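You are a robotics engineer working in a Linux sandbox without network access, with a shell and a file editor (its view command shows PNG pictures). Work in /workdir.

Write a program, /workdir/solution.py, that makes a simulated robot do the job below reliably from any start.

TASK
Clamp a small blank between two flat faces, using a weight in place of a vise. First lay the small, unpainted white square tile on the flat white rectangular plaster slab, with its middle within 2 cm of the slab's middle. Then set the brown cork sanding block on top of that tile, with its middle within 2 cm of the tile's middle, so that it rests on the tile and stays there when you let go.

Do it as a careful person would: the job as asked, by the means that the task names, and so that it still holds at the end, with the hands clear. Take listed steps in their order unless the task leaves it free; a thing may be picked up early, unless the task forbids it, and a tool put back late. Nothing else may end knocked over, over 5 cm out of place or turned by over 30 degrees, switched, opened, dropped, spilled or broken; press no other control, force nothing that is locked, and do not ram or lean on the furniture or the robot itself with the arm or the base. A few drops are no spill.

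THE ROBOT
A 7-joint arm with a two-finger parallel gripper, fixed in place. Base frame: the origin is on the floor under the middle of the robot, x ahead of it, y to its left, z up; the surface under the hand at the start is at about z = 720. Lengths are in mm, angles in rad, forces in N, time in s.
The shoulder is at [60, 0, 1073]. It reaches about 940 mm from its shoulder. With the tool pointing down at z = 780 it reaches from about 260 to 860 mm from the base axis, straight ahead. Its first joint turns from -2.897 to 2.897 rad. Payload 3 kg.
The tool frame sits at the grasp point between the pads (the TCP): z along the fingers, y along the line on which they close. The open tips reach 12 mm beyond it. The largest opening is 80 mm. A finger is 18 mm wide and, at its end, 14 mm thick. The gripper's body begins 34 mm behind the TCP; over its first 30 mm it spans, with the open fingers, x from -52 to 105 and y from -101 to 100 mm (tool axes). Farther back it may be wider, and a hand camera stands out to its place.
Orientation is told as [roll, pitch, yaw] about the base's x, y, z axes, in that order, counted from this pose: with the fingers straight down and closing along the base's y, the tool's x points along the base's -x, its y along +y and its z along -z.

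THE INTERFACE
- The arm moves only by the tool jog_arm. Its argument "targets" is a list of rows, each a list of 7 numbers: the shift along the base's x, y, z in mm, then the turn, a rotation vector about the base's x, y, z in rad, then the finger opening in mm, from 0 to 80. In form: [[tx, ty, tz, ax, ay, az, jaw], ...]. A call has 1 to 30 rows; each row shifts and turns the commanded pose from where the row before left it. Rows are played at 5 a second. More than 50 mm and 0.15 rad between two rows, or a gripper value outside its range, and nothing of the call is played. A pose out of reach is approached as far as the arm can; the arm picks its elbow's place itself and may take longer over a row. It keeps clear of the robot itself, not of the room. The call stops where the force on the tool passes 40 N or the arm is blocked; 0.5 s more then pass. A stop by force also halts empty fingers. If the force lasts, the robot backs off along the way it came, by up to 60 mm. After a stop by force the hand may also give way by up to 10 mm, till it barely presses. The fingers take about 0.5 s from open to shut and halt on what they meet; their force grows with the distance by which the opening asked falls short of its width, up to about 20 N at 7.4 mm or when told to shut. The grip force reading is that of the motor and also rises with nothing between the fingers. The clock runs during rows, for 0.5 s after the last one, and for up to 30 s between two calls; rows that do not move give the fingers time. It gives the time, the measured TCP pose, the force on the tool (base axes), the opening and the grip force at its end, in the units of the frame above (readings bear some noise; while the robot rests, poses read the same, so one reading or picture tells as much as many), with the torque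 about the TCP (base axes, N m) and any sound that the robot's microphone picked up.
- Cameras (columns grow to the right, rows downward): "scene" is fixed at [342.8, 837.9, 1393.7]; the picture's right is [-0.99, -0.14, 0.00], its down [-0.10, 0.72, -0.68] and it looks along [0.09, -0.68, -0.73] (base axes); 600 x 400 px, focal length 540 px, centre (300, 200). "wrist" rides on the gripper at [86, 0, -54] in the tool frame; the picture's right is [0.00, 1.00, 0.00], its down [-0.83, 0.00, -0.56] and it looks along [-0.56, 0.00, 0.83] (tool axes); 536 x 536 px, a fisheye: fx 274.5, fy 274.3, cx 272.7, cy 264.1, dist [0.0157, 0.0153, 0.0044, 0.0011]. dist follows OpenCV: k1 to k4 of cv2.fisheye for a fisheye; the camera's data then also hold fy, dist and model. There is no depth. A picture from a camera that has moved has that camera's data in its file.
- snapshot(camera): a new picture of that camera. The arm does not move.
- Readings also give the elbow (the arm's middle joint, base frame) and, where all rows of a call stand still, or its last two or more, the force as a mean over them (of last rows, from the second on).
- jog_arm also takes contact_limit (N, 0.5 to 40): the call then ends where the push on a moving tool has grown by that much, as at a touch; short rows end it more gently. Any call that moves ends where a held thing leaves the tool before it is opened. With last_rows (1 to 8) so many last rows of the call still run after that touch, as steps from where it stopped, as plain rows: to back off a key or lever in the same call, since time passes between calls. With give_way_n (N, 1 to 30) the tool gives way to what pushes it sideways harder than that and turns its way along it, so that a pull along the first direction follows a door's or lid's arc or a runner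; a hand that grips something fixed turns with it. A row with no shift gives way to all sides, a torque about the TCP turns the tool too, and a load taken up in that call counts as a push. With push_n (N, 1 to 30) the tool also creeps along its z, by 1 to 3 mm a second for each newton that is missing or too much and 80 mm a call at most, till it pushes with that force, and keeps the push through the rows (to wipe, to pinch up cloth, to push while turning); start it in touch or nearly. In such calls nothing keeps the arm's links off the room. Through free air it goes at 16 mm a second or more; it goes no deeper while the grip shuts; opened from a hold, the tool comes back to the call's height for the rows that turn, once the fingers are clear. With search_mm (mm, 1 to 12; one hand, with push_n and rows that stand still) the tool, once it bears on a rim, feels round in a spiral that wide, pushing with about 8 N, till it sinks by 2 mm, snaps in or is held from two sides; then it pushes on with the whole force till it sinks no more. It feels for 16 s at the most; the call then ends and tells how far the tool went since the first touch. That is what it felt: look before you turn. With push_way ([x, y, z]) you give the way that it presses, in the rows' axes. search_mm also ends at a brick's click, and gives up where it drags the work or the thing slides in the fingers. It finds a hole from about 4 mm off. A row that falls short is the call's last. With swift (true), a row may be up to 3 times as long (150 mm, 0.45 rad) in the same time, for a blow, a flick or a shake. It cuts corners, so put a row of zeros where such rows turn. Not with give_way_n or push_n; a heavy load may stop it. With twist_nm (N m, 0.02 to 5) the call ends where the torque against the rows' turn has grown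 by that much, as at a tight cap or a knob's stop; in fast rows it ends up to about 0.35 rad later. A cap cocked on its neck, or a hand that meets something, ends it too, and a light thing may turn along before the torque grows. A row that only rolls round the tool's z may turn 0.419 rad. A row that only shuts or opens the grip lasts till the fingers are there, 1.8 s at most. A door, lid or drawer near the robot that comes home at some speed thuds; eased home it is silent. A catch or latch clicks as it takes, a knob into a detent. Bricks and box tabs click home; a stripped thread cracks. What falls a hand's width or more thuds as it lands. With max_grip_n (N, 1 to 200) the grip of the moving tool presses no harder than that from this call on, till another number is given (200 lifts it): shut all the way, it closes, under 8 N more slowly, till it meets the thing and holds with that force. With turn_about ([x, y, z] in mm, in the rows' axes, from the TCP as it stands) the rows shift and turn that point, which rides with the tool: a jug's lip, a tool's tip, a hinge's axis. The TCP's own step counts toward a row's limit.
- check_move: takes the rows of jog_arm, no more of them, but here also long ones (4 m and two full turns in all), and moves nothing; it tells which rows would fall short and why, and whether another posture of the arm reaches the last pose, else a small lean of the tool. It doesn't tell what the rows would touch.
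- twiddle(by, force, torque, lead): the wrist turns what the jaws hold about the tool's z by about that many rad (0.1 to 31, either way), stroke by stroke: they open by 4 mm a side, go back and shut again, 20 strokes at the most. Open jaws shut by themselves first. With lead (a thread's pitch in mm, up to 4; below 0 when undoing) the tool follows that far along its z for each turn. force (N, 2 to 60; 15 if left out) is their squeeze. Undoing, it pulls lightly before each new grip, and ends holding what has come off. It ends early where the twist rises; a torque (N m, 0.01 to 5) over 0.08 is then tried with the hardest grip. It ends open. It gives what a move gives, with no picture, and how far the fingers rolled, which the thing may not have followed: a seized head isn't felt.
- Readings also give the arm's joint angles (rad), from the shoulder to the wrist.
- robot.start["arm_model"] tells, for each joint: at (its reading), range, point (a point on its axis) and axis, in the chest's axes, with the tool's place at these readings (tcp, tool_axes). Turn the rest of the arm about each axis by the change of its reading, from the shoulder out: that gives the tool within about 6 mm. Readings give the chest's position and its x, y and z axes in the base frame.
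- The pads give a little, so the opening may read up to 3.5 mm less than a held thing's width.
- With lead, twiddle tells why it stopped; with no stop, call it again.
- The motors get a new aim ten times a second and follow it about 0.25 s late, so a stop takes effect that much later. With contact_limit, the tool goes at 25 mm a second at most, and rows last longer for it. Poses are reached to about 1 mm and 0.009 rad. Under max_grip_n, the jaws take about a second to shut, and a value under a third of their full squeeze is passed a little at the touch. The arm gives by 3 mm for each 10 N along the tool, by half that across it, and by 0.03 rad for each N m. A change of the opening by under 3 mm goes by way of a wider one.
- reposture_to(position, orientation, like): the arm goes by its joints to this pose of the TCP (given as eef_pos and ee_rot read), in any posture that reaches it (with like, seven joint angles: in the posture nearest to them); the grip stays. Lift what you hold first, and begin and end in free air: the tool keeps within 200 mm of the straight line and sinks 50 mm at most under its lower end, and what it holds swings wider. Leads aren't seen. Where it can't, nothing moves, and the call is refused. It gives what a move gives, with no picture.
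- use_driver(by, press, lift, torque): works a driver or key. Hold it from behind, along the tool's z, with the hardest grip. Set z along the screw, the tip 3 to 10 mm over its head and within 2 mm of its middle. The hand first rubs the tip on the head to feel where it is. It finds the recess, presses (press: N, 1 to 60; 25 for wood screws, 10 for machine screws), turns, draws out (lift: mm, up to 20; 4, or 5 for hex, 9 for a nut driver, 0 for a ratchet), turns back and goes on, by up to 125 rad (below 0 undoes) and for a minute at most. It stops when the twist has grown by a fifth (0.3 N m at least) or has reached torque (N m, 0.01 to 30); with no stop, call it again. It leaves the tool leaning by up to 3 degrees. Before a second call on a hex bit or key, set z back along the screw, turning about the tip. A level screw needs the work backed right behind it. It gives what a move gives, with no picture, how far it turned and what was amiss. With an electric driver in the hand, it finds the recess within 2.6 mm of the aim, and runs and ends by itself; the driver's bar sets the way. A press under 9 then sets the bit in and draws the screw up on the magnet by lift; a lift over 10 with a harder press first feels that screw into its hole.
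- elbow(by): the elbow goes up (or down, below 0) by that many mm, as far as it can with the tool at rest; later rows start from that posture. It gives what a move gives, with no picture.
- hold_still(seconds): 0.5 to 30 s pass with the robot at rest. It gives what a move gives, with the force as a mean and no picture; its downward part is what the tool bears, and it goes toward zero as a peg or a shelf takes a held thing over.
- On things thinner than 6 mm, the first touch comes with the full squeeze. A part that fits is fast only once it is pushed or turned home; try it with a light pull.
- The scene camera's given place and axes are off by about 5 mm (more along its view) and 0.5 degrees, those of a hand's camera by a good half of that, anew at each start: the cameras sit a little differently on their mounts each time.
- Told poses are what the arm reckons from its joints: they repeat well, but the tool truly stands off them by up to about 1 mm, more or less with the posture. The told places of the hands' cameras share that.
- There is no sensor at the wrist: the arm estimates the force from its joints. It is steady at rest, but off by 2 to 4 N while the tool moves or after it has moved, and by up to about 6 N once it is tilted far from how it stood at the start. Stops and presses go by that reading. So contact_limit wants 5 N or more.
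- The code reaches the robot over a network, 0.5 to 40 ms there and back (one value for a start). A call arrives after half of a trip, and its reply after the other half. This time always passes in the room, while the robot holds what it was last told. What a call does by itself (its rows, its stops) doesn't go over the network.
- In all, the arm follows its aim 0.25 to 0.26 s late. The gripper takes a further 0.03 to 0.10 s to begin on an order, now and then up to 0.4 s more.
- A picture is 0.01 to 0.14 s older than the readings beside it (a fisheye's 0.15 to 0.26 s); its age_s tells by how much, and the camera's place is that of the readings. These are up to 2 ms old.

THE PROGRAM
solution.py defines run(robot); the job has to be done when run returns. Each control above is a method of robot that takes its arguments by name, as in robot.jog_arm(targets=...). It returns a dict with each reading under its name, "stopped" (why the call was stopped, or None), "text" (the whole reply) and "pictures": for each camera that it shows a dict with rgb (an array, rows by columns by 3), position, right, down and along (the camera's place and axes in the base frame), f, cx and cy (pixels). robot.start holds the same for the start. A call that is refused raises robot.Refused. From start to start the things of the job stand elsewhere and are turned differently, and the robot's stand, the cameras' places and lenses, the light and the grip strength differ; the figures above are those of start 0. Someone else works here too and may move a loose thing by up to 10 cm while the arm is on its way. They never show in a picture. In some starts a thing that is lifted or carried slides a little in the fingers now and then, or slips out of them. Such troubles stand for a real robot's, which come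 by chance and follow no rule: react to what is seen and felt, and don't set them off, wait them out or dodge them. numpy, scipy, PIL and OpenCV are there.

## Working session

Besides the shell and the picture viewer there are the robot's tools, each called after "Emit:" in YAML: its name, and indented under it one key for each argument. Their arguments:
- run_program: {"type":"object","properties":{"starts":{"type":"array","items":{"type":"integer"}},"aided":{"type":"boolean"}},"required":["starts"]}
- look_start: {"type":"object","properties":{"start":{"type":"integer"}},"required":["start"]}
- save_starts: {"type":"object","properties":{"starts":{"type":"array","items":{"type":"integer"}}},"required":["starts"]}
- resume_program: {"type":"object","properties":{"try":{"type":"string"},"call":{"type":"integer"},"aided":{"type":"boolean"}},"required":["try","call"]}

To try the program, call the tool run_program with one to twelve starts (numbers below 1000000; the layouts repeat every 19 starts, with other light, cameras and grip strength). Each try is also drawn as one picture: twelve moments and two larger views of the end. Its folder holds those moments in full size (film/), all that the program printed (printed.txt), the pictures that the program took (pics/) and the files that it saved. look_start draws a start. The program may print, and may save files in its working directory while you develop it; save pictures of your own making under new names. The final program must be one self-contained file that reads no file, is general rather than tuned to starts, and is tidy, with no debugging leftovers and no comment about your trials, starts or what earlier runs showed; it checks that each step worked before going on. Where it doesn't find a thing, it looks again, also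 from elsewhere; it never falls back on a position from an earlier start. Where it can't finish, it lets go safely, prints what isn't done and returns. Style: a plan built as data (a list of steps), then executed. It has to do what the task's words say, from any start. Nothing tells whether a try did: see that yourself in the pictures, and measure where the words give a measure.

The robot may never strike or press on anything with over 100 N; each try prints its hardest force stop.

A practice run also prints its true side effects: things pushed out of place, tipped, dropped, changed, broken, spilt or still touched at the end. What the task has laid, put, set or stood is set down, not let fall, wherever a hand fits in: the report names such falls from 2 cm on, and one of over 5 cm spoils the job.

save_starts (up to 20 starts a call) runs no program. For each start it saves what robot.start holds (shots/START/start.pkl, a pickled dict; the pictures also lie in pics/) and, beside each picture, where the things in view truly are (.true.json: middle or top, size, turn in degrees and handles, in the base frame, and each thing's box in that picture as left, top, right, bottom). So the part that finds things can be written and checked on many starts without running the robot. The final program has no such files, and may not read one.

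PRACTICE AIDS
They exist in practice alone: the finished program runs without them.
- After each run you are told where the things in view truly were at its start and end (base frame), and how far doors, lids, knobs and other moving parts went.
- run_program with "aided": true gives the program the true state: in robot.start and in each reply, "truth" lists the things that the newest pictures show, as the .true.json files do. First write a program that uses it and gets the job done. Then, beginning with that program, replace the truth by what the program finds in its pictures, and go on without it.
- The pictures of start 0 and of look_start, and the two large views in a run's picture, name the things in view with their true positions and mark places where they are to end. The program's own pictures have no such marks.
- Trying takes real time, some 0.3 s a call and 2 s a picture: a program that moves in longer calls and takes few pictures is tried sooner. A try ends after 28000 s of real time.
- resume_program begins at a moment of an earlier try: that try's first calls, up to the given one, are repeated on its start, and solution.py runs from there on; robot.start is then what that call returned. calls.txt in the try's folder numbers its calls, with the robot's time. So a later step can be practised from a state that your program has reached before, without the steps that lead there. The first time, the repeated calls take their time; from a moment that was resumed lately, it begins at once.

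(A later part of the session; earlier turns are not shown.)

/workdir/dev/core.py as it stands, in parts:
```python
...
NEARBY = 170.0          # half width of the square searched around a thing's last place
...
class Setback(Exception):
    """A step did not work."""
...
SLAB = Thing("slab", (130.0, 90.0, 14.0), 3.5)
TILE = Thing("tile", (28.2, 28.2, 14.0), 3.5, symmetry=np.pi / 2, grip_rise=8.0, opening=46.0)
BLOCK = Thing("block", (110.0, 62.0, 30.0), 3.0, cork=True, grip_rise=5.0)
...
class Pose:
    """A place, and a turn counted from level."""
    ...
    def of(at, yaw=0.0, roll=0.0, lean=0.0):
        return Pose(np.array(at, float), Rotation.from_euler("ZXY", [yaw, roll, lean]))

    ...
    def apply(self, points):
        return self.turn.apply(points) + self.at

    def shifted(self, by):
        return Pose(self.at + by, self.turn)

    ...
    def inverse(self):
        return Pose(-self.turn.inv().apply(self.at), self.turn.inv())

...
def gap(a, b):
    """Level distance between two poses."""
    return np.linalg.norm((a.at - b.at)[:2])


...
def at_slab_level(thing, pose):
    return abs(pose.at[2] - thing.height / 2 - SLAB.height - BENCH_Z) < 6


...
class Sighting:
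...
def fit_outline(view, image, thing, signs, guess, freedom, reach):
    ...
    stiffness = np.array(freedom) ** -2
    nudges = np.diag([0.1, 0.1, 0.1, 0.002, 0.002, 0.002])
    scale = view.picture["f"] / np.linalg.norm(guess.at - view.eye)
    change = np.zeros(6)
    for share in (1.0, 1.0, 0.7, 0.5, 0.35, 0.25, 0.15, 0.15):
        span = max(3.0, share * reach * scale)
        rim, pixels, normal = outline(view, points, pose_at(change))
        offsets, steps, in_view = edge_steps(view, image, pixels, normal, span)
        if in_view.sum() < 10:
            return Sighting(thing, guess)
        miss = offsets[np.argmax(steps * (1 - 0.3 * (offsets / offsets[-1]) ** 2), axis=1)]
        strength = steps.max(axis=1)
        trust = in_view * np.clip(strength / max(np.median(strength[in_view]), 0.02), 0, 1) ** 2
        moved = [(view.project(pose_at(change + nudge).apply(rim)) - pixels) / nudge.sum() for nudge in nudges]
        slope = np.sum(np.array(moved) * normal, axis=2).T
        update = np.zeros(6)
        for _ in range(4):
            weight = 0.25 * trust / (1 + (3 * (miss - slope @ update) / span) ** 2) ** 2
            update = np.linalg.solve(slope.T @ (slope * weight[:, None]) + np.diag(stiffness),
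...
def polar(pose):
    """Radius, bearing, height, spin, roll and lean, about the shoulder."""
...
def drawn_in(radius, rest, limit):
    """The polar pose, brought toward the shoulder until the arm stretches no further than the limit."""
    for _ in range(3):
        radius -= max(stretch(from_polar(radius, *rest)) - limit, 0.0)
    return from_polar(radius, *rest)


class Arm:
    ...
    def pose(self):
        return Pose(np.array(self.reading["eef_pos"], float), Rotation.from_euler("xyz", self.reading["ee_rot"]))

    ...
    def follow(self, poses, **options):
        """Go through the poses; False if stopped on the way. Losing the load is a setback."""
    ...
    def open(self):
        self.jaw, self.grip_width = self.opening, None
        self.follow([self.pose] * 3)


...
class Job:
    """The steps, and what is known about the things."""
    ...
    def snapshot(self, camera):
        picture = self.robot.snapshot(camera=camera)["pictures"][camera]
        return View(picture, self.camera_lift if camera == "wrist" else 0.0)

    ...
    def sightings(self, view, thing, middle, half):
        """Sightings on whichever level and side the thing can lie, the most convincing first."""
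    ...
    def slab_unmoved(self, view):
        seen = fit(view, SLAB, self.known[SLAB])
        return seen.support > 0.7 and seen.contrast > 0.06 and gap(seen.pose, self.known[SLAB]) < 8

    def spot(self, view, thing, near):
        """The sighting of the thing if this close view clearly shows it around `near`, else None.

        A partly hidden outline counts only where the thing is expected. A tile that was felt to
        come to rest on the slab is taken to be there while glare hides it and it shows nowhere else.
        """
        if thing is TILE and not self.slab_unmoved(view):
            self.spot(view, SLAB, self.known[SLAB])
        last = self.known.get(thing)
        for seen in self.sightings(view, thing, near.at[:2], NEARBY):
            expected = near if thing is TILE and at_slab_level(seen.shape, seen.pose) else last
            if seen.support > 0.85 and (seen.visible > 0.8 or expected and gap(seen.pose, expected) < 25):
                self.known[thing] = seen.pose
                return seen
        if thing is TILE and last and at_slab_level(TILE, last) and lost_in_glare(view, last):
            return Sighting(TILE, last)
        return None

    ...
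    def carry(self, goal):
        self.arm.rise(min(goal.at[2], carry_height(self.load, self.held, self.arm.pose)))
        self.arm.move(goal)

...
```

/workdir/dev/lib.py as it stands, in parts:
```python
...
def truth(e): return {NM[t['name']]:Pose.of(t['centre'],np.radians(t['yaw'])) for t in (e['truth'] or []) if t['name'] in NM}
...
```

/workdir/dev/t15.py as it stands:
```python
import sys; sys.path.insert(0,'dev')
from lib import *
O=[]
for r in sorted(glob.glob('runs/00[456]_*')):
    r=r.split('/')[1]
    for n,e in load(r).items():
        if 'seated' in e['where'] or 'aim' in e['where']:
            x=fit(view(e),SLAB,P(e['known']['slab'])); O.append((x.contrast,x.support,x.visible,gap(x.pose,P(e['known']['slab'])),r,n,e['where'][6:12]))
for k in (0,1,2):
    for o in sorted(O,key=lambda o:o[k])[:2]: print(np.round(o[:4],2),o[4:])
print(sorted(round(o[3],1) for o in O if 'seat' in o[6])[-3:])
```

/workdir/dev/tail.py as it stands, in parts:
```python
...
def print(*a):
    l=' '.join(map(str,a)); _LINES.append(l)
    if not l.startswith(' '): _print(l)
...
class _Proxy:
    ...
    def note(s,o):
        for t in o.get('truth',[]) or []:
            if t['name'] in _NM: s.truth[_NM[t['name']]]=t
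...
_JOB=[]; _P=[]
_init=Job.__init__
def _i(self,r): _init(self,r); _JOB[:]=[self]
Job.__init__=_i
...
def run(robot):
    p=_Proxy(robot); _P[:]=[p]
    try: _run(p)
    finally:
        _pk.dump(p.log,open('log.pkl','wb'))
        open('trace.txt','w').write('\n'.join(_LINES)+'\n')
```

```bash
cd /workdir && cat dev/show.py && python dev/show.py /tmp/a.png 2 1 006_start26:41 && grep -n "#3[6-9]\|#4[0-3]" -A2 runs/006_start26/trace.txt | cut -c1-250
```

```text
import sys,pickle,cv2,numpy as np
# show.py out cols scale run:n,n,n ...
out,cols,sc=sys.argv[1],int(sys.argv[2]),float(sys.argv[3]); ims=[]
for a in sys.argv[4:]:
    r,ns=a.split(':'); L=pickle.load(open(f'runs/{r}/log.pkl','rb'))
    sel=[e for e in L if (str(e['n']) in ns.split(',') or (not ns[0].isdigit() and ns in e['where']))]
    for e in sel:
        im=cv2.resize(np.ascontiguousarray(e['pic']['rgb'][:,:,::-1]),None,fx=sc,fy=sc,interpolation=cv2.INTER_AREA)
        cv2.putText(im,f"{r[4:]} #{e['n']}",(5,18),0,0.55,(0,255,255),2); ims.append(im)
h=max(i.shape[0] for i in ims); w=max(i.shape[1] for i in ims)
ims=[cv2.copyMakeBorder(i,0,h-i.shape[0],0,w-i.shape[1],0) for i in ims]
while len(ims)%cols: ims.append(ims[0]*0)
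cv2.imwrite(out,np.vstack([np.hstack(ims[i:i+cols]) for i in range(0,len(ims),cols)]))
56:  #36 snap wrist place/aim/look/snapshot
57-    fit measure_held block: moved [ 0.8  1.7 -0.1] inhand [ 0.3 -2.2 -7.6] [ -0.2   0.1 -10. ] s1.00 v0.72 c0.42 err [-0.7  2.5 -2.2] -0.4 truetilt 1
58-    fit measure_held block: moved [ 0.8  1.7 -0.1] inhand [ 0.3 -2.2 -7.6] [ -0.2   0.1 -10.1] s1.00 v0.72 c0.42 err [-0.7  2.5 -2.2] -0.4 truetilt 1
--
62:  #37 t74.4 place/move/follow rows4 [588.1, 608.8, 808.1] [0.002, 0.176, -2.245] w61.7 F[-0.6, 0.8, -0.9] q4,6,7 [1.028, 0.925, -2.889]  
63:  #38 t75.3 place/move/follow rows2 [589.1, 608.9, 790.8] [0.002, 0.178, -2.255] w61.7 F[0.3, 1.1, -0.3] q4,6,7 [1.002, 0.908, -2.883]  
64:  #39 t79.6 place/lower/follow rows21 [588.4, 609.5, 769.4] [-0.005, 0.178, -2.246] w61.7 F[0.7, 0.6, 1.8] q4,6,7 [0.97, 0.887, -2.901] STOP stopped in row 19: the force on the tool changed by as much as was asked; the commanded po 
65:  #40 t81.1 place/lower/follow rows6 [588.8, 609.1, 769.4] [-0.004, 0.176, -2.255] w61.7 F[-0.4, -0.3, 1.6] q4,6,7 [0.967, 0.89, -2.892] STOP stopped in row 5: the force on the tool changed by as much as was asked; the commanded pos 
66:  #41 snap wrist place/seated/look/snapshot
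67-    fit measure_held block: moved [ 0.6  0.1 -0.2] inhand [-0.2 -1.8 -7.9] [ -0.2   0.  -10. ] s1.00 v0.72 c0.41 err [-0.6  2.5 -2.3] -0.3 truetilt 0
68-    fit measure_held block: moved [ 0.6  0.2 -0.2] inhand [-0.2 -1.8 -7.9] [ -0.2   0.  -10.1] s1.00 v0.72 c0.41 err [-0.6  2.5 -2.3] -0.4 truetilt 0
--
71:  #42 t82.5 place/let_go/open/follow rows3 [588.7, 608.1, 769.4] [0.0, 0.167, -2.255] w79.7 F[-0.1, 1.0, -0.2] q4,6,7 [0.962, 0.902, -2.896]  
72:  #43 t84.0 place/let_go/rise/move/follow rows5 [589.2, 608.3, 850.0] [0.0, 0.167, -2.255] w79.7 F[0.3, 1.2, -0.5] q4,6,7 [1.049, 0.981, -2.892]  
73-  #45 t86.8 check/find/hover/move/follow rows4 [556.9, 574.8, 849.9] [0.0, 0.003, -2.255] w79.7 F[-0.8, 0.1, 0.9] q4,6,7 [1.175, 1.115, -2.88]  
74-  #46 snap wrist check/find/look/snapshot
```

View /tmp/a.png

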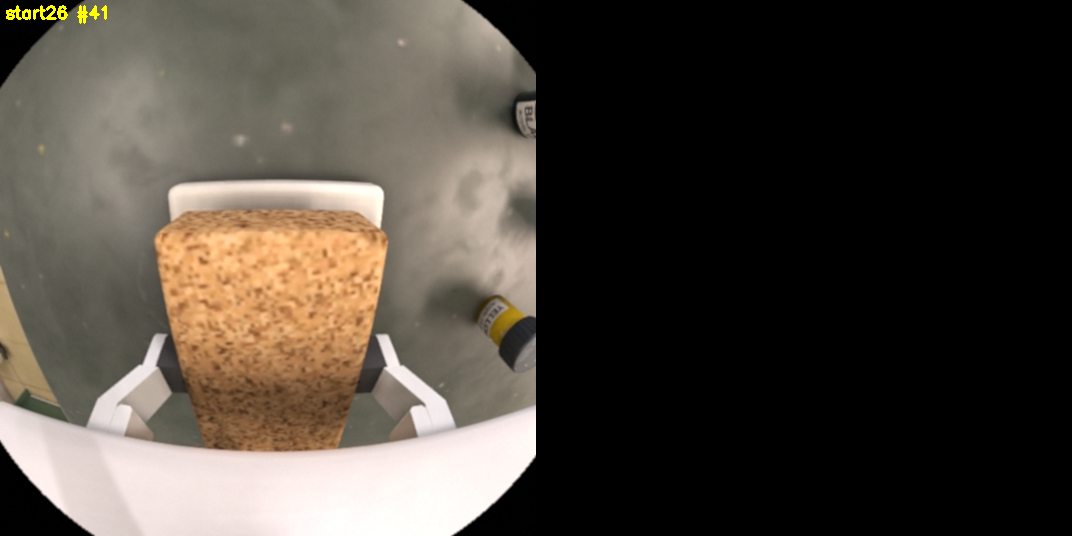

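```bash
cd /workdir && python - <<'E'
s=open('dev/core.py').read()
s=s.replace("""        if in_view.sum() < 10:
            return Sighting(thing, guess)
        miss =""","""        if in_view.sum() < 10:
            continue
        miss =""")
s=s.replace("gap(seen.pose, self.known[SLAB]) < 8","gap(seen.pose, self.known[SLAB]) < 10")
open('dev/core.py','w').write(s)
E
python dev/t15.py; cat dev/t7.py dev/t11.py dev/t13.py
```

```text
[0.22 1.   0.7  0.68] ('005_start13', 18, 'seated')
[0.23 1.   0.69 0.83] ('006_start13', 29, 'seated')
[0.25 0.86 0.38 5.11] ('005_start14', 74, 'seated')
[0.33 0.89 0.38 6.51] ('005_start17', 42, 'seated')
[0.47 1.   0.22 0.94] ('005_start3', 41, 'seated')
[0.53 1.   0.23 2.86] ('006_start22', 42, 'seated')
[np.float64(5.2), np.float64(5.3), np.float64(6.5)]
# tile on slab through the real pipeline, also with simulated overexposure
import sys; sys.path.insert(0,'dev')
from lib import *
from multiprocessing import Pool
def one(r):
    out=[]; k=0
    for n,e in load(r).items():
        T=truth(e)
        if TILE not in T or SLAB not in T or not 738<T[TILE].at[2]<744 or e['holding']=='tile' or e['cam']!='wrist': continue
        if BLOCK in T and gap(T[BLOCK],T[TILE])<25 or gap(hand(e),T[TILE])>90 or hand(e).at[2]>900: continue
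        k+=1
        if k>(6 if '13' not in r else 20): break
        for gain in GAINS:
            e2=dict(e); e2['pic']=dict(e['pic'],rgb=np.clip(e['pic']['rgb']*gain,0,255).astype(np.uint8))
            v=view(e2); sl=fit(v,SLAB,T[SLAB]).pose
            F=sorted(detect(v,TILE,sl.at[:2],65,734,slab=sl),key=lambda x:-x.merit*(1+x.visible))
            ok=[x for x in F if gap(x.pose,T[TILE])<9]; bad=[x for x in F if gap(x.pose,T[TILE])>=9]
            f=lambda x:f's{x.support:.2f} v{x.visible:.2f} c{x.contrast:.2f} d{gap(x.pose,T[TILE]):.0f}'
            good=bool(ok) and F[0] is ok[0] and ok[0].support>0.85
            out.append((gain,good,f'{r} #{n} g{gain} '+(f(ok[0]) if ok else 'MISSED')+('   false '+f(bad[0]) if bad else '')))
    return out
GAINS=(1.0,1.2,1.35)
if __name__=='__main__':
    cv2.setNumThreads(1)
    R=[r.split('/')[1] for g in sys.argv[1:] for r in sorted(glob.glob('runs/'+g))]
    with Pool(2) as p: O=[x for o in p.imap(one,R) for x in o]
    for g in GAINS:
        print('gain',g,sum(x[1] for x in O if x[0]==g),'/',sum(x[0]==g for x in O))
        for x in [x for x in O if x[0]==g and not x[1]][:14]: print('  ',x[2])
# block fits: pipeline results on logged pictures
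import sys; sys.path.insert(0,'dev')
from lib import *
from multiprocessing import Pool
class R: start={}
def one(r):
    out=[]; k=0
    for n,e in load(r).items():
        T=truth(e)
        if BLOCK not in T or e['cam']!='wrist': continue
        tt=[t['tilt'] for t in e['truth'] if t['name']=='sanding block'][0]
        H=hand(e)
        if e['holding']=='block':
            v=View(e['pic'],e['lift']); x=max([fit(v,BLOCK,H*P(e['held'])*Pose.of([0,0,0],lean=l),PINCHED,12) for l in (0,-.2,.2)],key=lambda x:x.support); kind='held'
        elif gap(H,T[BLOCK])<110 and 'check' in e['where'] or 'pick' in e['where'] and gap(H,T[BLOCK])<60 and H.at[2]>800:
            k+=1
            if k>8: continue
            S=Job(R).sightings(view(e),BLOCK,H.at[:2],NEARBY); kind='free'
            if not S: out.append(('miss',r,n,0,0,0,np.zeros(3),0,0,0)); continue
            x=S[0]
        else: continue
        out.append((kind,r,n,x.support,x.visible,float(x.contrast),x.pose.at-T[BLOCK].at,np.degrees(x.pose.tilt),tt,np.degrees(wrap(x.pose.yaw-T[BLOCK].yaw,np.pi))))
    return out
if __name__=='__main__':
    cv2.setNumThreads(1)
    R_=[r.split('/')[1] for g in sys.argv[1:] for r in sorted(glob.glob('runs/'+g))]
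    with Pool(2) as p: O=[x for o in p.imap(one,R_) for x in o]
    for kind in ('held','free'):
        X=[x for x in O if x[0]==kind]
        print(kind,len(X),'s',np.percentile([x[3] for x in X],[0,10,50]).round(2),'c',np.percentile([x[5] for x in X],[0,50]).round(2),'z',np.percentile([x[6][2] for x in X],[0,50,100]).round(1),'tilt err',np.percentile([abs(x[7]-x[8]) for x in X],[50,90,100]).round(1))
    for x in O:
        if x[3]<0.93 or x[8]>5 and x[0]=='free': print(x[0],x[1],x[2],f's{x[3]:.2f} v{x[4]:.2f} c{x[5]:.2f}',np.round(x[6],1),f'tilt {x[7]:.1f}/{x[8]} yaw {x[9]:.1f}')
# flat or on edge: what does the pipeline say on close tile views
import sys; sys.path.insert(0,'dev')
from lib import *
from multiprocessing import Pool
class R: start={}
def one(r):
    out=[]; k=0
    for n,e in load(r).items():
        T=truth(e)
        if TILE not in T or e['cam']!='wrist' or e['holding']=='tile' or 'slab' not in e['known']: continue
        if BLOCK in T and gap(T[BLOCK],T[TILE])<25 or gap(hand(e),T[TILE])>90 or not 800<hand(e).at[2]<900: continue
        tt=[t['tilt'] for t in e['truth'] if t['name']=='blank tile'][0]
        k+=1
        if k>6 and tt<5: continue
        j=Job(R); j.known={SLAB:P(e['known']['slab'])}; j.home={TILE:1}
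        S=j.sightings(view(e),TILE,T[TILE].at[:2],NEARBY)
        f=lambda x:f'{"flat" if x.shape is TILE else "EDGE"} s{x.support:.2f} v{x.visible:.2f} c{x.contrast:.2f} d{gap(x.pose,T[TILE]):.0f}'
        ed=[x for x in S if x.shape is not TILE]
        A=[x for x in S if x.support>.85 and (x.visible>.8 or gap(x.pose,T[TILE])<25)]
        if tt>5 or not A or A[0].shape is not TILE or gap(A[0].pose,T[TILE])>9 or ed and ed[0].support>.85 and ed[0].visible>.8: out.append(f'{r} #{n} tilt{tt} '+' | '.join(map(f,S[:3])))
        else: out.append('')
    return out
if __name__=='__main__':
    cv2.setNumThreads(1)
    R_=[r.split('/')[1] for g in sys.argv[1:] for r in sorted(glob.glob('runs/'+g))]
    with Pool(2) as p: O=[x for o in p.imap(one,R_) for x in o]
    print(len(O)); print('\n'.join([x for x in O if x][:40]))
```

```bash
cd /workdir && python - <<'E'
s=open('dev/tail.py').read()
s=s.replace("""    p=_Proxy(robot); _P[:]=[p]
""","""    p=_Proxy(robot); _P[:]=[p]
    if 'scene' not in (p.start.get('pictures') or {}):
        o=robot.snapshot(camera='scene'); p.note(o); p.start=dict(p.start,pictures=o['pictures']); _RESUMED.append(1)
""")
s=s.replace("def _i(self,r): _init(self,r); _JOB[:]=[self]","_RESUMED=[]\ndef _i(self,r): _init(self,r); _JOB[:]=[self]; self.wary=bool(_RESUMED)")
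open('dev/tail.py','w').write(s)
E
cat dev/core.py dev/tail.py > solution.py; sed -n 15,30p runs/006_start21/calls.txt | cut -c1-200
```

```text
15 29.6 s snapshot
16 31.8 s jog_arm
17 31.8 s snapshot
18 33.5 s jog_arm
19 37.8 s jog_arm
20 39.1 s jog_arm
21 39.2 s snapshot
22 41.2 s jog_arm
23 42.5 s jog_arm
24 43.8 s jog_arm
25 44.8 s jog_arm
26 44.8 s snapshot
27 47.2 s jog_arm
28 47.2 s snapshot
29 52.6 s jog_arm
30 52.6 s snapshot
```

Emit:
resume_program:
  try: "006_start21"
  call: 25
  aided: true

```text
start 21: the program ran to its end; ended at 189 s after 69 calls; force stops 0; side effects: none; picture: runs/007_start21/film.png
truly, at the start (base frame, mm): blank tile middle [404.0, -148.0, 727.0], turned -87.0 degrees; plaster plaque middle [645.0, -67.0, 727.0], turned -112.0 degrees; sanding block middle [510.0, -157.0, 735.0], turned 80.0 degrees; casting tray middle [450.0, -470.0, 732.0], turned 0.0 degrees; blank dish middle [659.0, -482.0, 734.0], turned 6.0 degrees
truly, at the end (base frame, mm): plaster plaque middle [645.0, -67.0, 727.0], turned -112.0 degrees; sanding block middle [647.0, -69.0, 763.0], turned 68.0 degrees; paint pot cap middle [800.0, -180.0, 757.0], turned 0.0 degrees; paint pot middle [800.0, -180.0, 740.0], turned 0.0 degrees; paint pot cap middle [865.0, -215.0, 757.0], turned 30.0 degrees; paint pot middle [865.0, -215.0, 740.0], turned 30.0 degrees; paint pot cap middle [920.0, -160.0, 757.0], turned 60.0 degrees; paint pot middle [920.0, -160.0, 740.0], turned 60.0 degrees; paint pot cap middle [990.0, -200.0, 757.0], turned 90.0 degrees; paint pot middle [990.0, -200.0, 740.0], turned 90.0 degrees; blank dish middle [659.0, -482.0, 734.0], turned 6.0 degrees; flattened carton middle [869.0, -428.0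, 722.0], turned 0.0 degrees
Could not pick up the tile: it stood on its edge and first had to be laid flat.
The tile rests on the slab, 3 mm from its middle.
The block rests on the tile, 3 mm from its middle.
Done: the tile is clamped between the slab and the block.
```

View /workdir/runs/007_start21/film.png

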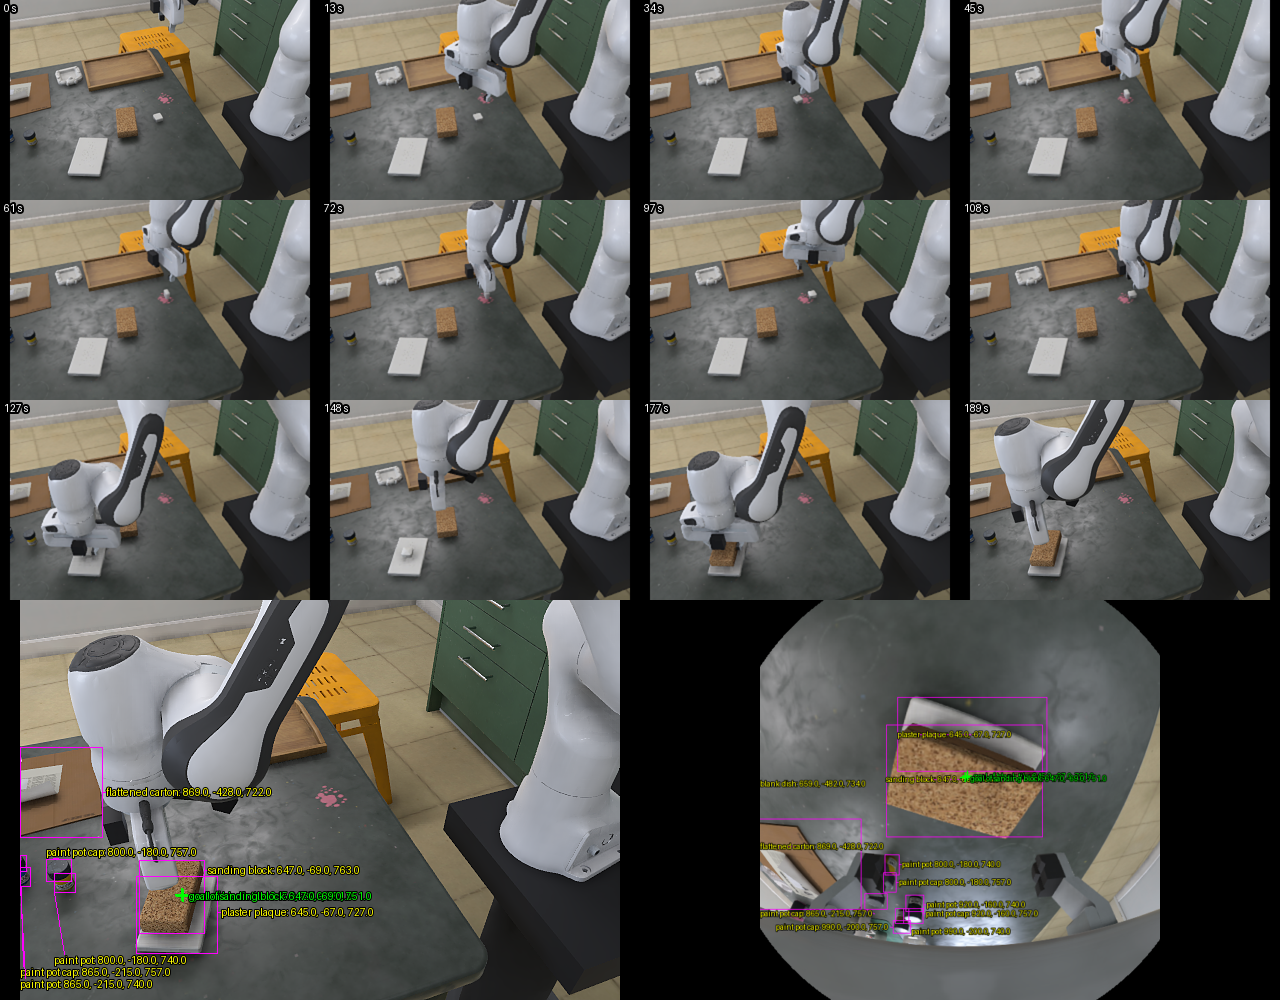

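```bash
cd /workdir && head -60 runs/007_start21/trace.txt | cut -c1-260
```

```text
    see slab: [657.9 -56.6 726.9] y69 t0.0 s0.99 v1.00 c0.39 err [12.9 10.4 -0.1] 1.0 truetilt 0
  #1 t50.6 gauge/find/confirm/hover/move/follow rows19 [657.6, -56.5, 849.9] [0.002, 0.005, 0.794] w79.6 F[-1.2, -0.7, 0.3] q4,6,7 [2.021, 0.66, -0.724]  
  #2 snap wrist gauge/find/confirm/look/snapshot
    see slab: [646.2 -69.6 728.2] y68 t0.0 s1.00 v1.00 c0.46 err [ 1.2 -2.6  1.2] 0.4 truetilt 0
    see tile: EDGE[ 352.  -235.   734.1] y90 t0.0 s0.96 v1.00 c0.31 err [17.   9.   0.1] 2.4 truetilt 90
  #3 t61.0 pick/approach/find/confirm/hover/move/follow rows20 [352.7, -235.4, 850.3] [0.0, 0.0, 0.213] w79.6 F[-1.9, -1.0, 0.1] q4,6,7 [2.805, 0.349, -0.895]  
  #4 snap wrist pick/approach/find/confirm/look/snapshot
    fit slab_unmoved slab: moved [-1.5  0.9 -0.1] inhand [ 320.6  101.2 -123.4] [56.9 -0.   0.1] s1.00 v0.42 c0.29 err [-0.3 -1.7 -0.1] 1.1 truetilt 0
    see tile: EDGE[ 335.9 -247.3  735. ] y88 t0.0 s1.00 v1.00 c0.32 err [ 0.9 -3.3  1. ] 0.1 truetilt 90
  #5 t66.4 pick/approach/find/confirm/hover/move/follow rows16 [334.9, -247.4, 850.7] [-0.002, -0.004, -1.04] w79.6 F[0.4, -1.7, -0.3] q4,6,7 [2.826, 0.339, 0.309]  
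  #6 snap wrist pick/approach/find/confirm/look/snapshot
    fit slab_unmoved slab: moved [0. 0. 0.] inhand [   3.8  358.7 -123. ] [128.    0.1  -0.2] s0.00 v0.00 c0.00 err [ 1.2 -2.6  0. ] 0.4 truetilt 0
    see slab: 
    see tile: EDGE[ 334.  -245.7  734.8] y88 t0.0 s1.00 v1.00 c0.33 err [-1.  -1.7  0.8] -0.2 truetilt 90
  #7 t71.2 pick/approach/find/tip_over/move/follow rows13 [359.2, -245.8, 849.6] [0.0, 0.0, -0.04] w0.0 F[-2.2, -0.1, -0.7] q4,6,7 [2.768, 0.358, -0.646]  
  #8 t72.5 pick/approach/find/tip_over/move/follow rows4 [358.9, -246.3, 787.9] [0.0, 0.002, -0.04] w0.0 F[-1.6, 0.6, 0.0] q4,6,7 [2.735, 0.169, -0.536]  
  #9 t75.4 pick/approach/find/tip_over/lower/follow rows12 [358.9, -247.1, 752.7] [0.002, 0.002, -0.031] w0.0 F[1.0, -0.7, 0.2] q4,6,7 [2.698, 0.073, -0.51]  
  #10 t78.9 pick/approach/find/tip_over/follow rows15 [327.4, -245.6, 754.1] [-0.001, -0.007, -0.04] w0.0 F[-1.1, 0.9, -0.3] q4,6,7 [2.775, 0.016, -0.543]  
  #11 t80.6 pick/approach/find/tip_over/rise/move/follow rows6 [327.2, -245.2, 849.6] [-0.002, -0.004, -0.04] w0.0 F[-1.3, 0.4, 0.2] q4,6,7 [2.847, 0.332, -0.724]  
Could not pick up the tile: it stood on its edge and first had to be laid flat.
  #12 t82.2 free_hand/let_go/open/follow rows3 [327.0, -245.1, 849.5] [-0.002, -0.004, -0.04] w79.6 F[-1.6, -0.3, 0.1] q4,6,7 [2.847, 0.332, -0.724]  
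  #13 t83.1 pick/approach/find/confirm/hover/move/follow rows2 [333.8, -245.9, 849.8] [-0.002, -0.004, -0.032] w79.6 F[-2.6, 0.8, 0.6] q4,6,7 [2.829, 0.335, -0.714]  
  #14 snap wrist pick/approach/find/confirm/look/snapshot
    fit slab_unmoved slab: moved [-2.8  1.7 -0. ] inhand [ 303.3  188.  -123.7] [70.2  0.2  0. ] s1.00 v0.26 c0.29 err [-1.6 -0.9 -0. ] 0.3 truetilt 0
    see tile: [ 315.4 -245.5  727.3] y88 t0.0 s0.83 v1.00 c0.41 err [ 1.4 -1.5  0.3] 0.8 truetilt 180
  #15 t86.6 pick/approach/find/leads/hover/move/follow rows7 [334.0, -245.9, 980.5] [0.0, 0.004, -0.031] w79.6 F[-2.2, 0.2, -1.2] q4,6,7 [2.754, 0.81, -0.773]  
  #16 snap wrist pick/approach/find/leads/look/snapshot
    see tile: [ 313.3 -246.2  727.4] y87 t0.0 s1.00 v1.00 c0.59 err [-0.7 -2.2  0.4] -0.3 truetilt 180
  #17 t96.7 pick/approach/find/confirm/hover/move/follow rows15 [313.9, -245.9, 849.9] [0.003, 0.002, 1.133] w79.6 F[-2.0, -0.8, 0.7] q4,6,7 [2.871, 0.335, -1.888]  
  #18 snap wrist pick/approach/find/confirm/look/snapshot
    fit slab_unmoved slab: moved [0. 0. 0.] inhand [ 300.8 -226.6 -121.6] [ 3.5 -0.2 -0.1] s0.00 v0.00 c0.00 err [ 1.2 -2.6  0. ] 0.4 truetilt 0
    see slab: 
    see tile: [ 316.9 -246.2  727.3] y-2 t0.0 s0.98 v1.00 c0.40 err [ 2.9 -2.2  0.3] 1.0 truetilt 180
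  #19 t101.9 pick/approach/find/confirm/hover/move/follow rows16 [316.7, -245.9, 850.3] [-0.002, -0.002, -0.061] w79.6 F[-1.8, 0.2, 0.5] q4,6,7 [2.868, 0.33, -0.703]  
  #20 snap wrist pick/approach/find/confirm/look/snapshot
    fit slab_unmoved slab: moved [-2.7  1.3 -0. ] inhand [ 315.1  197.5 -123.6] [71.6  0.1 -0. ] s1.00 v0.12 c0.30 err [-1.5 -1.3 -0. ] 0.1 truetilt 0
    see tile: [ 316.7 -247.1  726.8] y96 t0.0 s0.93 v1.00 c0.43 err [ 2.7 -3.1 -0.2] 8.9 truetilt 180 | EDGE[ 311.6 -246.5  734.5] y87 t0.0 s0.78 v1.00 c0.34 | EDGE[ 311.6 -246.5  734.5] y87 t0.0 s0.78 v1.00 c0.34
    grasp tile polar [356.29  -0.77 735.     0.87   0.     0.  ] stretch 299 crowd [4.76, 11.16, 4.76, 11.16]
  #21 t104.5 pick/approach/move/follow rows3 [316.5, -247.2, 839.8] [0.0, 0.0, 0.099] w45.6 F[-1.5, -0.2, 0.3] q4,6,7 [2.862, 0.295, -0.866]  
  #22 snap wrist pick/approach/lies_flat/look/snapshot
    fit slab_unmoved slab: moved [0. 0. 0.] inhand [ 345.7  144.2 -112.8] [62.7 -0.   0. ] s0.00 v0.00 c0.00 err [ 1.2 -2.6  0. ] 0.4 truetilt 0
    see slab: 
    see tile: [ 315.4 -247.2  727.4] y88 t0.0 s0.90 v1.00 c0.35 err [ 1.4 -3.2  0.4] 1.4 truetilt 180 | EDGE[ 311.9 -247.3  734.3] y87 t0.0 s0.85 v1.00 c0.37 | EDGE[ 311.9 -247.3  734.3] y87 t0.0 s0.85 v1.00 c0.36
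  #23 t107.6 pick/move/follow rows4 [315.4, -247.4, 789.9] [0.002, 0.005, -0.026] w45.6 F[-0.1, 1.7, 0.9] q4,6,7 [2.833, 0.127, -0.688]  
  #24 t112.0 pick/lower/follow rows19 [315.8, -246.8, 734.7] [0.0, -0.004, -0.024] w45.6 F[-0.9, 0.1, 0.0] q4,6,7 [2.775, -0.051, -0.677]  
  #25 t113.3 pick/close/follow rows3 [315.9, -246.8, 734.6] [-0.002, -0.004, -0.024] w28.5 F[-1.4, -0.1, 0.4] q4,6,7 [2.773, -0.051, -0.677]  
  #26 snap wrist pick/look/snapshot
  #27 t114.6 pick/rise/move/follow rows4 [314.7, -247.5, 800.4] [-0.002, -0.004, -0.024] w28.4 F[-0.9, -0.9, -2.2] q4,6,7 [2.845, 0.15, -0.707]  
  #28 t120.2 place/aim/carry/move/follow rows25 [669.9, -10.3, 806.8] [0.002, -0.003, 1.201] w28.4 F[-1.7, -0.7, 1.2] q4,6,7 [1.969, 0.607, -0.991]  
  #29 snap wrist place/aim/lies_flat/look/snapshot
    see slab: [647.9 -67.8 727.2] y69 t0.1 s1.00 v0.90 c0.51 err [ 2.9 -0.8  0.2] 1.0 truetilt 0
  #30 t122.0 place/move/follow rows4 [647.2, -67.8, 799.5] [-0.002, -0.004, 1.192] w28.4 F[0.4, 0.3, -0.8] q4,6,7 [2.042, 0.555, -1.077]  
  #31 t123.1 place/move/follow rows3 [647.9, -67.0, 769.0] [-0.007, -0.003, 1.201] w28.4 F[-0.1, 1.6, -1.0] q4,6,7 [2.023, 0.499, -1.059]  
  #32 t126.6 place/lower/follow rows21 [647.7, -67.3, 750.9] [0.002, -0.004, 1.201] w28.4 F[-0.6, -0.6, 0.4] q4,6,7 [2.0, 0.487, -1.056] STOP stopped in row 15: the force on the tool changed by as much as was asked; the commanded po 
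  #33 t127.7 place/lower/follow rows9 [648.0, -67.3, 750.9] [0.002, -0.003, 1.192] w28.4 F[-0.8, 0.7, 1.3] q4,6,7 [2.0, 0.487, -1.049] STOP stopped in row 3: the force on the tool changed by as much as was asked; the commanded pos 
  #34 snap wrist place/seated/look/snapshot
    fit slab_unmoved slab: moved [-1.5 -0.5 -0.2] inhand [ -1.6   1.  -23.8] [ 0.2 -0.1  0.2] s1.00 v0.61 c0.54 err [ 1.5 -1.3  0.1] 0.5 truetilt 0
  #35 t129.1 place/let_go/open/follow rows3 [648.0, -67.3, 750.9] [0.002, -0.003, 1.192] w46.4 F[-0.9, 0.7, 0.4] q4,6,7 [2.0, 0.487, -1.047]  
  #36 t130.8 place/let_go/rise/move/follow rows6 [647.5, -66.8, 850.1] [-0.002, -0.004, 1.192] w46.4 F[-1.2, 1.5, 0.6] q4,6,7 [2.061, 0.642, -1.115]  
  #38 t133.3 check/find/confirm/hover/move/follow rows2 [648.3, -68.1, 850.1] [0.0, -0.005, 1.19] w46.4 F[-1.6, 1.8, 1.5] q4,6,7 [2.058, 0.642, -1.117]  
```

```bash
cd /workdir && for f in runs/00[3456]*/trace.txt runs/00[3456]*/printed.txt; do grep -H -B1 "Could not" $f | cut -c1-210; done 2>/dev/null | grep -v printed.txt | head -70
```

```text
runs/005_start10/trace.txt-  #10 t29.4 pick/close/follow rows3 [574.4, 438.4, 734.8] [-0.007, -0.003, 2.499] w0.0 F[-0.9, -1.7, 0.1] q4,6,7 [1.62, 0.653, -1.552]  
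runs/005_start10/trace.txt:Could not pick up the tile: the fingers closed to 0 mm, not on the tile's sides.
runs/005_start11/trace.txt-  #9 t23.4 pick/close/follow rows3 [565.4, 265.1, 735.0] [0.0, 0.0, -0.663] w0.0 F[2.5, 0.6, 0.1] q4,6,7 [2.079, 0.384, 1.117]  
runs/005_start11/trace.txt:Could not pick up the tile: the fingers closed to 0 mm, not on the tile's sides.
runs/005_start12/trace.txt-  #36 t66.3 place/aim/carry/move/follow rows19 [674.8, 195.9, 813.3] [-0.004, 0.005, -0.853] w0.0 F[0.5, -0.2, 0.1] q4,6,7 [1.787, 0.81, 0.735] STOP stopped in row 14: the held thing 
runs/005_start12/trace.txt:Could not set the block on the tile: it slipped out of the fingers.
--
runs/005_start12/trace.txt-    see block: [598.3 130.7 745.3] y107 t10.2 s0.80 v1.00 c0.50 err [ 3.3 -1.3 -0.7] 1.3 truetilt 10 | [598.3 130.7 745.3] y107 t10.2 s0.79 v1.00 c0.50
runs/005_start12/trace.txt:Could not pick up the block: the block is no longer in view.
--
runs/005_start12/trace.txt-    see block: [598.5 130.2 744.9] y107 t10.9 s0.78 v1.00 c0.50 err [ 3.5 -1.8 -1.1] 1.3 truetilt 10 | [598.5 130.2 744.9] y107 t10.8 s0.77 v1.00 c0.50
runs/005_start12/trace.txt:Could not pick up the block: the block is nowhere to be seen.
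--
runs/005_start12/trace.txt-    see block: [598.1 130.4 745.8] y107 t10.9 s0.81 v1.00 c0.49 err [ 3.1 -1.6 -0.2] 1.3 truetilt 10 | [598.1 130.4 745.7] y107 t10.9 s0.80 v1.00 c0.49
runs/005_start12/trace.txt:Could not pick up the block: the block is nowhere to be seen.
runs/005_start13/trace.txt-    see tile: [564.7 506.9 741.2] y32 t0.0 s0.74 v1.00 c0.08 err [ 0.7 -4.1  0.2] -0.8 truetilt 0
runs/005_start13/trace.txt:Could not check the tile: the tile is nowhere to be seen.
--
runs/005_start13/trace.txt-    see tile: 
runs/005_start13/trace.txt:Could not pick up the tile: the tile is nowhere to be seen.
--
runs/005_start13/trace.txt-    see tile: 
runs/005_start13/trace.txt:Could not pick up the tile: the tile is nowhere to be seen.
runs/005_start14/trace.txt-  #32 t58.5 pick/lower/follow rows8 [357.5, 280.7, 762.4] [0.0, 0.003, 2.185] w79.7 F[-1.0, -1.9, 2.7] q4,6,7 [2.59, 0.23, -0.827] STOP stopped in row 2: the force on the tool changed
runs/005_start14/trace.txt:Could not pick up the block: the fingers met something on the way down to the block.
--
runs/005_start14/trace.txt-  #45 t75.2 pick/rise/move/follow rows5 [305.7, 267.3, 807.1] [-0.002, 0.0, 2.162] w0.0 F[-1.0, -0.5, 0.4] q4,6,7 [2.794, 0.239, -0.904] STOP stopped in row 5: the held thing left the
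runs/005_start14/trace.txt:Could not pick up the block: it slipped out of the fingers.
--
runs/005_start14/trace.txt-  #56 t90.2 pick/rise/move/follow rows5 [307.5, 267.6, 806.3] [0.005, -0.001, 2.185] w0.0 F[-0.5, -0.3, 0.2] q4,6,7 [2.775, 0.272, -0.866] STOP stopped in row 5: the held thing left t
runs/005_start14/trace.txt:Could not pick up the block: it slipped out of the fingers.
runs/005_start4/trace.txt-  #32 t55.4 pick/close/follow rows3 [512.2, 520.1, 740.7] [0.002, 0.005, 2.189] w0.0 F[1.4, -0.8, -1.3] q4,6,7 [1.545, 0.728, -1.051]  
runs/005_start4/trace.txt:Could not pick up the block: the fingers closed to 0 mm, not on the block's sides.
runs/005_start9/trace.txt-  #34 t60.6 pick/rise/move/follow rows5 [443.9, 92.6, 807.0] [0.005, 0.0, -0.957] w0.0 F[0.8, 0.1, -0.4] q4,6,7 [2.712, 0.255, 0.871] STOP stopped in row 5: the held thing left the too
runs/005_start9/trace.txt:Could not pick up the block: it slipped out of the fingers.
runs/006_start1/trace.txt-  #9 t23.1 pick/close/follow rows3 [781.5, 256.7, 735.7] [-0.003, 0.0, 0.536] w0.0 F[0.2, 0.3, 1.0] q4,6,7 [1.04, 0.909, -0.183]  
runs/006_start1/trace.txt:Could not pick up the tile: the fingers closed to 0 mm, not on the tile's sides.
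runs/006_start13/trace.txt-  #9 t24.3 pick/close/follow rows3 [595.9, 214.4, 735.4] [0.002, 0.001, -0.396] w0.0 F[-0.3, 0.9, -0.7] q4,6,7 [2.056, 0.394, 0.777]  
runs/006_start13/trace.txt:Could not pick up the tile: the fingers closed to 0 mm, not on the tile's sides.
runs/006_start19/trace.txt-  #33 t58.3 pick/lower/follow rows8 [376.7, 304.8, 761.8] [0.004, 0.002, 2.184] w79.9 F[-0.8, -0.1, 0.3] q4,6,7 [2.55, 0.192, -1.346] STOP stopped in row 2: the force on the tool chan
runs/006_start19/trace.txt:Could not pick up the block: the fingers met something on the way down to the block.
runs/006_start20/trace.txt-  #43 t88.1 pick/rise/move/follow rows5 [387.4, 235.1, 806.2] [-0.01, 0.002, -0.967] w0.0 F[-0.7, 0.4, -0.2] q4,6,7 [2.695, 0.258, 1.66] STOP stopped in row 5: the held thing left the
runs/006_start20/trace.txt:Could not pick up the block: it slipped out of the fingers.
runs/006_start21/trace.txt-  #9 t23.1 pick/close/follow rows3 [405.1, -151.7, 734.2] [-0.004, 0.002, 0.068] w0.0 F[-1.5, 0.4, 1.9] q4,6,7 [2.707, 0.002, -0.311]  
runs/006_start21/trace.txt:Could not pick up the tile: the fingers closed to 0 mm, not on the tile's sides.
--
runs/006_start21/trace.txt-  #22 t41.2 pick/rise/move/follow rows4 [373.9, -237.6, 799.9] [0.0, -0.002, 0.244] w0.0 F[-1.8, -0.1, 0.1] q4,6,7 [2.726, 0.209, -0.817] STOP stopped in row 4: the held thing left th
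runs/006_start21/trace.txt:Could not pick up the tile: it slipped out of the fingers.
--
runs/006_start21/trace.txt-    see tile: [ 816.  -417.7  727. ] y3 t0.0 s0.75 v0.66 c0.43 err [ 481.  -173.7   -7. ] 4.6 truetilt 90
runs/006_start21/trace.txt:Could not pick up the tile: the tile is nowhere to be seen.
--
runs/006_start21/trace.txt-    see tile: [ 818.7 -482.2  727. ] y-4 t0.0 s0.86 v0.58 c0.47 err [ 483.7 -238.2   -7. ] -1.8 truetilt 90
runs/006_start21/trace.txt:Could not pick up the tile: no grasp of the tile is within reach.
--
runs/006_start21/trace.txt-    see tile: 
runs/006_start21/trace.txt:Could not pick up the tile: the tile is nowhere to be seen.
--
--
--
--
--
--
--
--
--
--
--
--
--
```

```bash
cd /workdir && python dev/show.py /tmp/a.png 2 1 007_start21:14,22
```

```text
(no output)
```

View /tmp/a.png

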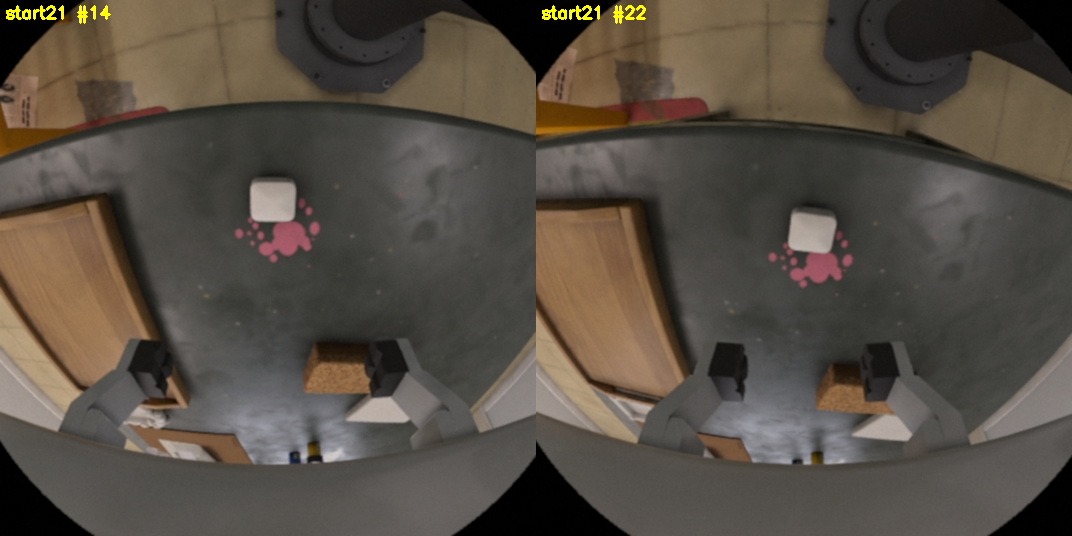

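```bash
cd /workdir && python - <<'E'
s=open('dev/core.py').read()
old=s[s.index("        A partly hidden outline counts only where"):s.index("                self.known[thing] = seen.pose\n                return seen")]
new='''        A partly hidden or a patchy outline counts only where the thing is expected. A tile that came
        to rest on the slab is taken to be there while glare hides it and it shows nowhere else.
        """
        if thing is TILE and not self.slab_unmoved(view):
            self.spot(view, SLAB, self.known[SLAB])
        last = self.known.get(thing)
        for seen in self.sightings(view, thing, near.at[:2], NEARBY):
            expected = near if thing is TILE and at_slab_level(seen.shape, seen.pose) else last
            signs = [seen.support > 0.85, seen.visible > 0.8, expected is not None and gap(seen.pose, expected) < 25]
            if seen.support > 0.76 and sum(signs) >= 2:
'''
s=s.replace(old,new)
open('dev/core.py','w').write(s)
E
cat > dev/harness.py <<'E'

# ---- development harness only: lets go of things in awkward places
import random as _rnd
_SC=_rnd.choice(SCENARIOS); _DONE=[]
_aim=Job.aim
def _a(self,thing,base):
    if not _DONE and _SC[0]==('T' if thing is TILE else 'B'):
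        _DONE.append(1); slab=self.known[SLAB]; U=_rnd.uniform
        if _SC[1]=='K':
            a=U(0,6.28); d=np.array([np.cos(a),np.sin(a),0])*U(50,100)
            for t in (SLAB,TILE)[:1+(thing is BLOCK)]: self.known[t]=self.known[t].shifted(d)
            print('HARNESS',_SC,'belief shifted',np.round(d))
            return _aim(self,thing,base)
        if _SC=='T1':
            k=_rnd.choice((-1,1)); p=slab.apply([k*U(64,72),U(-35,35),0] if _rnd.random()<.5 else [U(-55,55),k*U(44,52),0])
        if _SC=='T2': p=slab.apply([U(-50,50),U(-30,30),0])
        if _SC=='T3': p=np.array(_P[0].truth['block']['centre'])+[U(-25,25),U(-25,25),0]
        if _SC=='T4': p=np.array([t for t in self.robot.start['truth'] if 'tray' in t['name']][0]['centre'])+[U(-25,25),U(-25,25),0]
        if _SC=='B1': a=U(0,6.28); p=slab.at+np.array([np.cos(a),np.sin(a),0])*U(15,50)
        if _SC=='B2': a=U(0,6.28); p=slab.at+np.array([np.cos(a),np.sin(a),0])*U(50,95)
        h=self.arm.pose; q=polar(h); g=polar(Pose.of(p))
        self.carry(drawn_in(g[0],[g[1],h.at[2],*q[3:]],700))
        print('HARNESS',_SC,'release at',np.round(slab.inverse().apply(self.arm.pose.at)),'in slab frame')
        self.arm.jaw=min(80,self.arm.width+12); self.arm.grip_width=None; self.arm.follow([self.arm.pose]*3)
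        raise Setback('it slipped out of the fingers')
    return _aim(self,thing,base)
Job.aim=_a
E
cat > dev/build.sh <<'E'
#!/bin/sh
# build.sh [scenario list]
cd /workdir
if [ -z "$1" ]; then cat dev/core.py dev/tail.py > solution.py; else (cat dev/core.py dev/tail.py; echo "SCENARIOS='$1'.split()"; cat dev/harness.py) > solution.py; fi
python -m py_compile solution.py
E
chmod +x dev/build.sh; dev/build.sh "B1 B2 B1 B2 BK"
```

```text
(no output)
```

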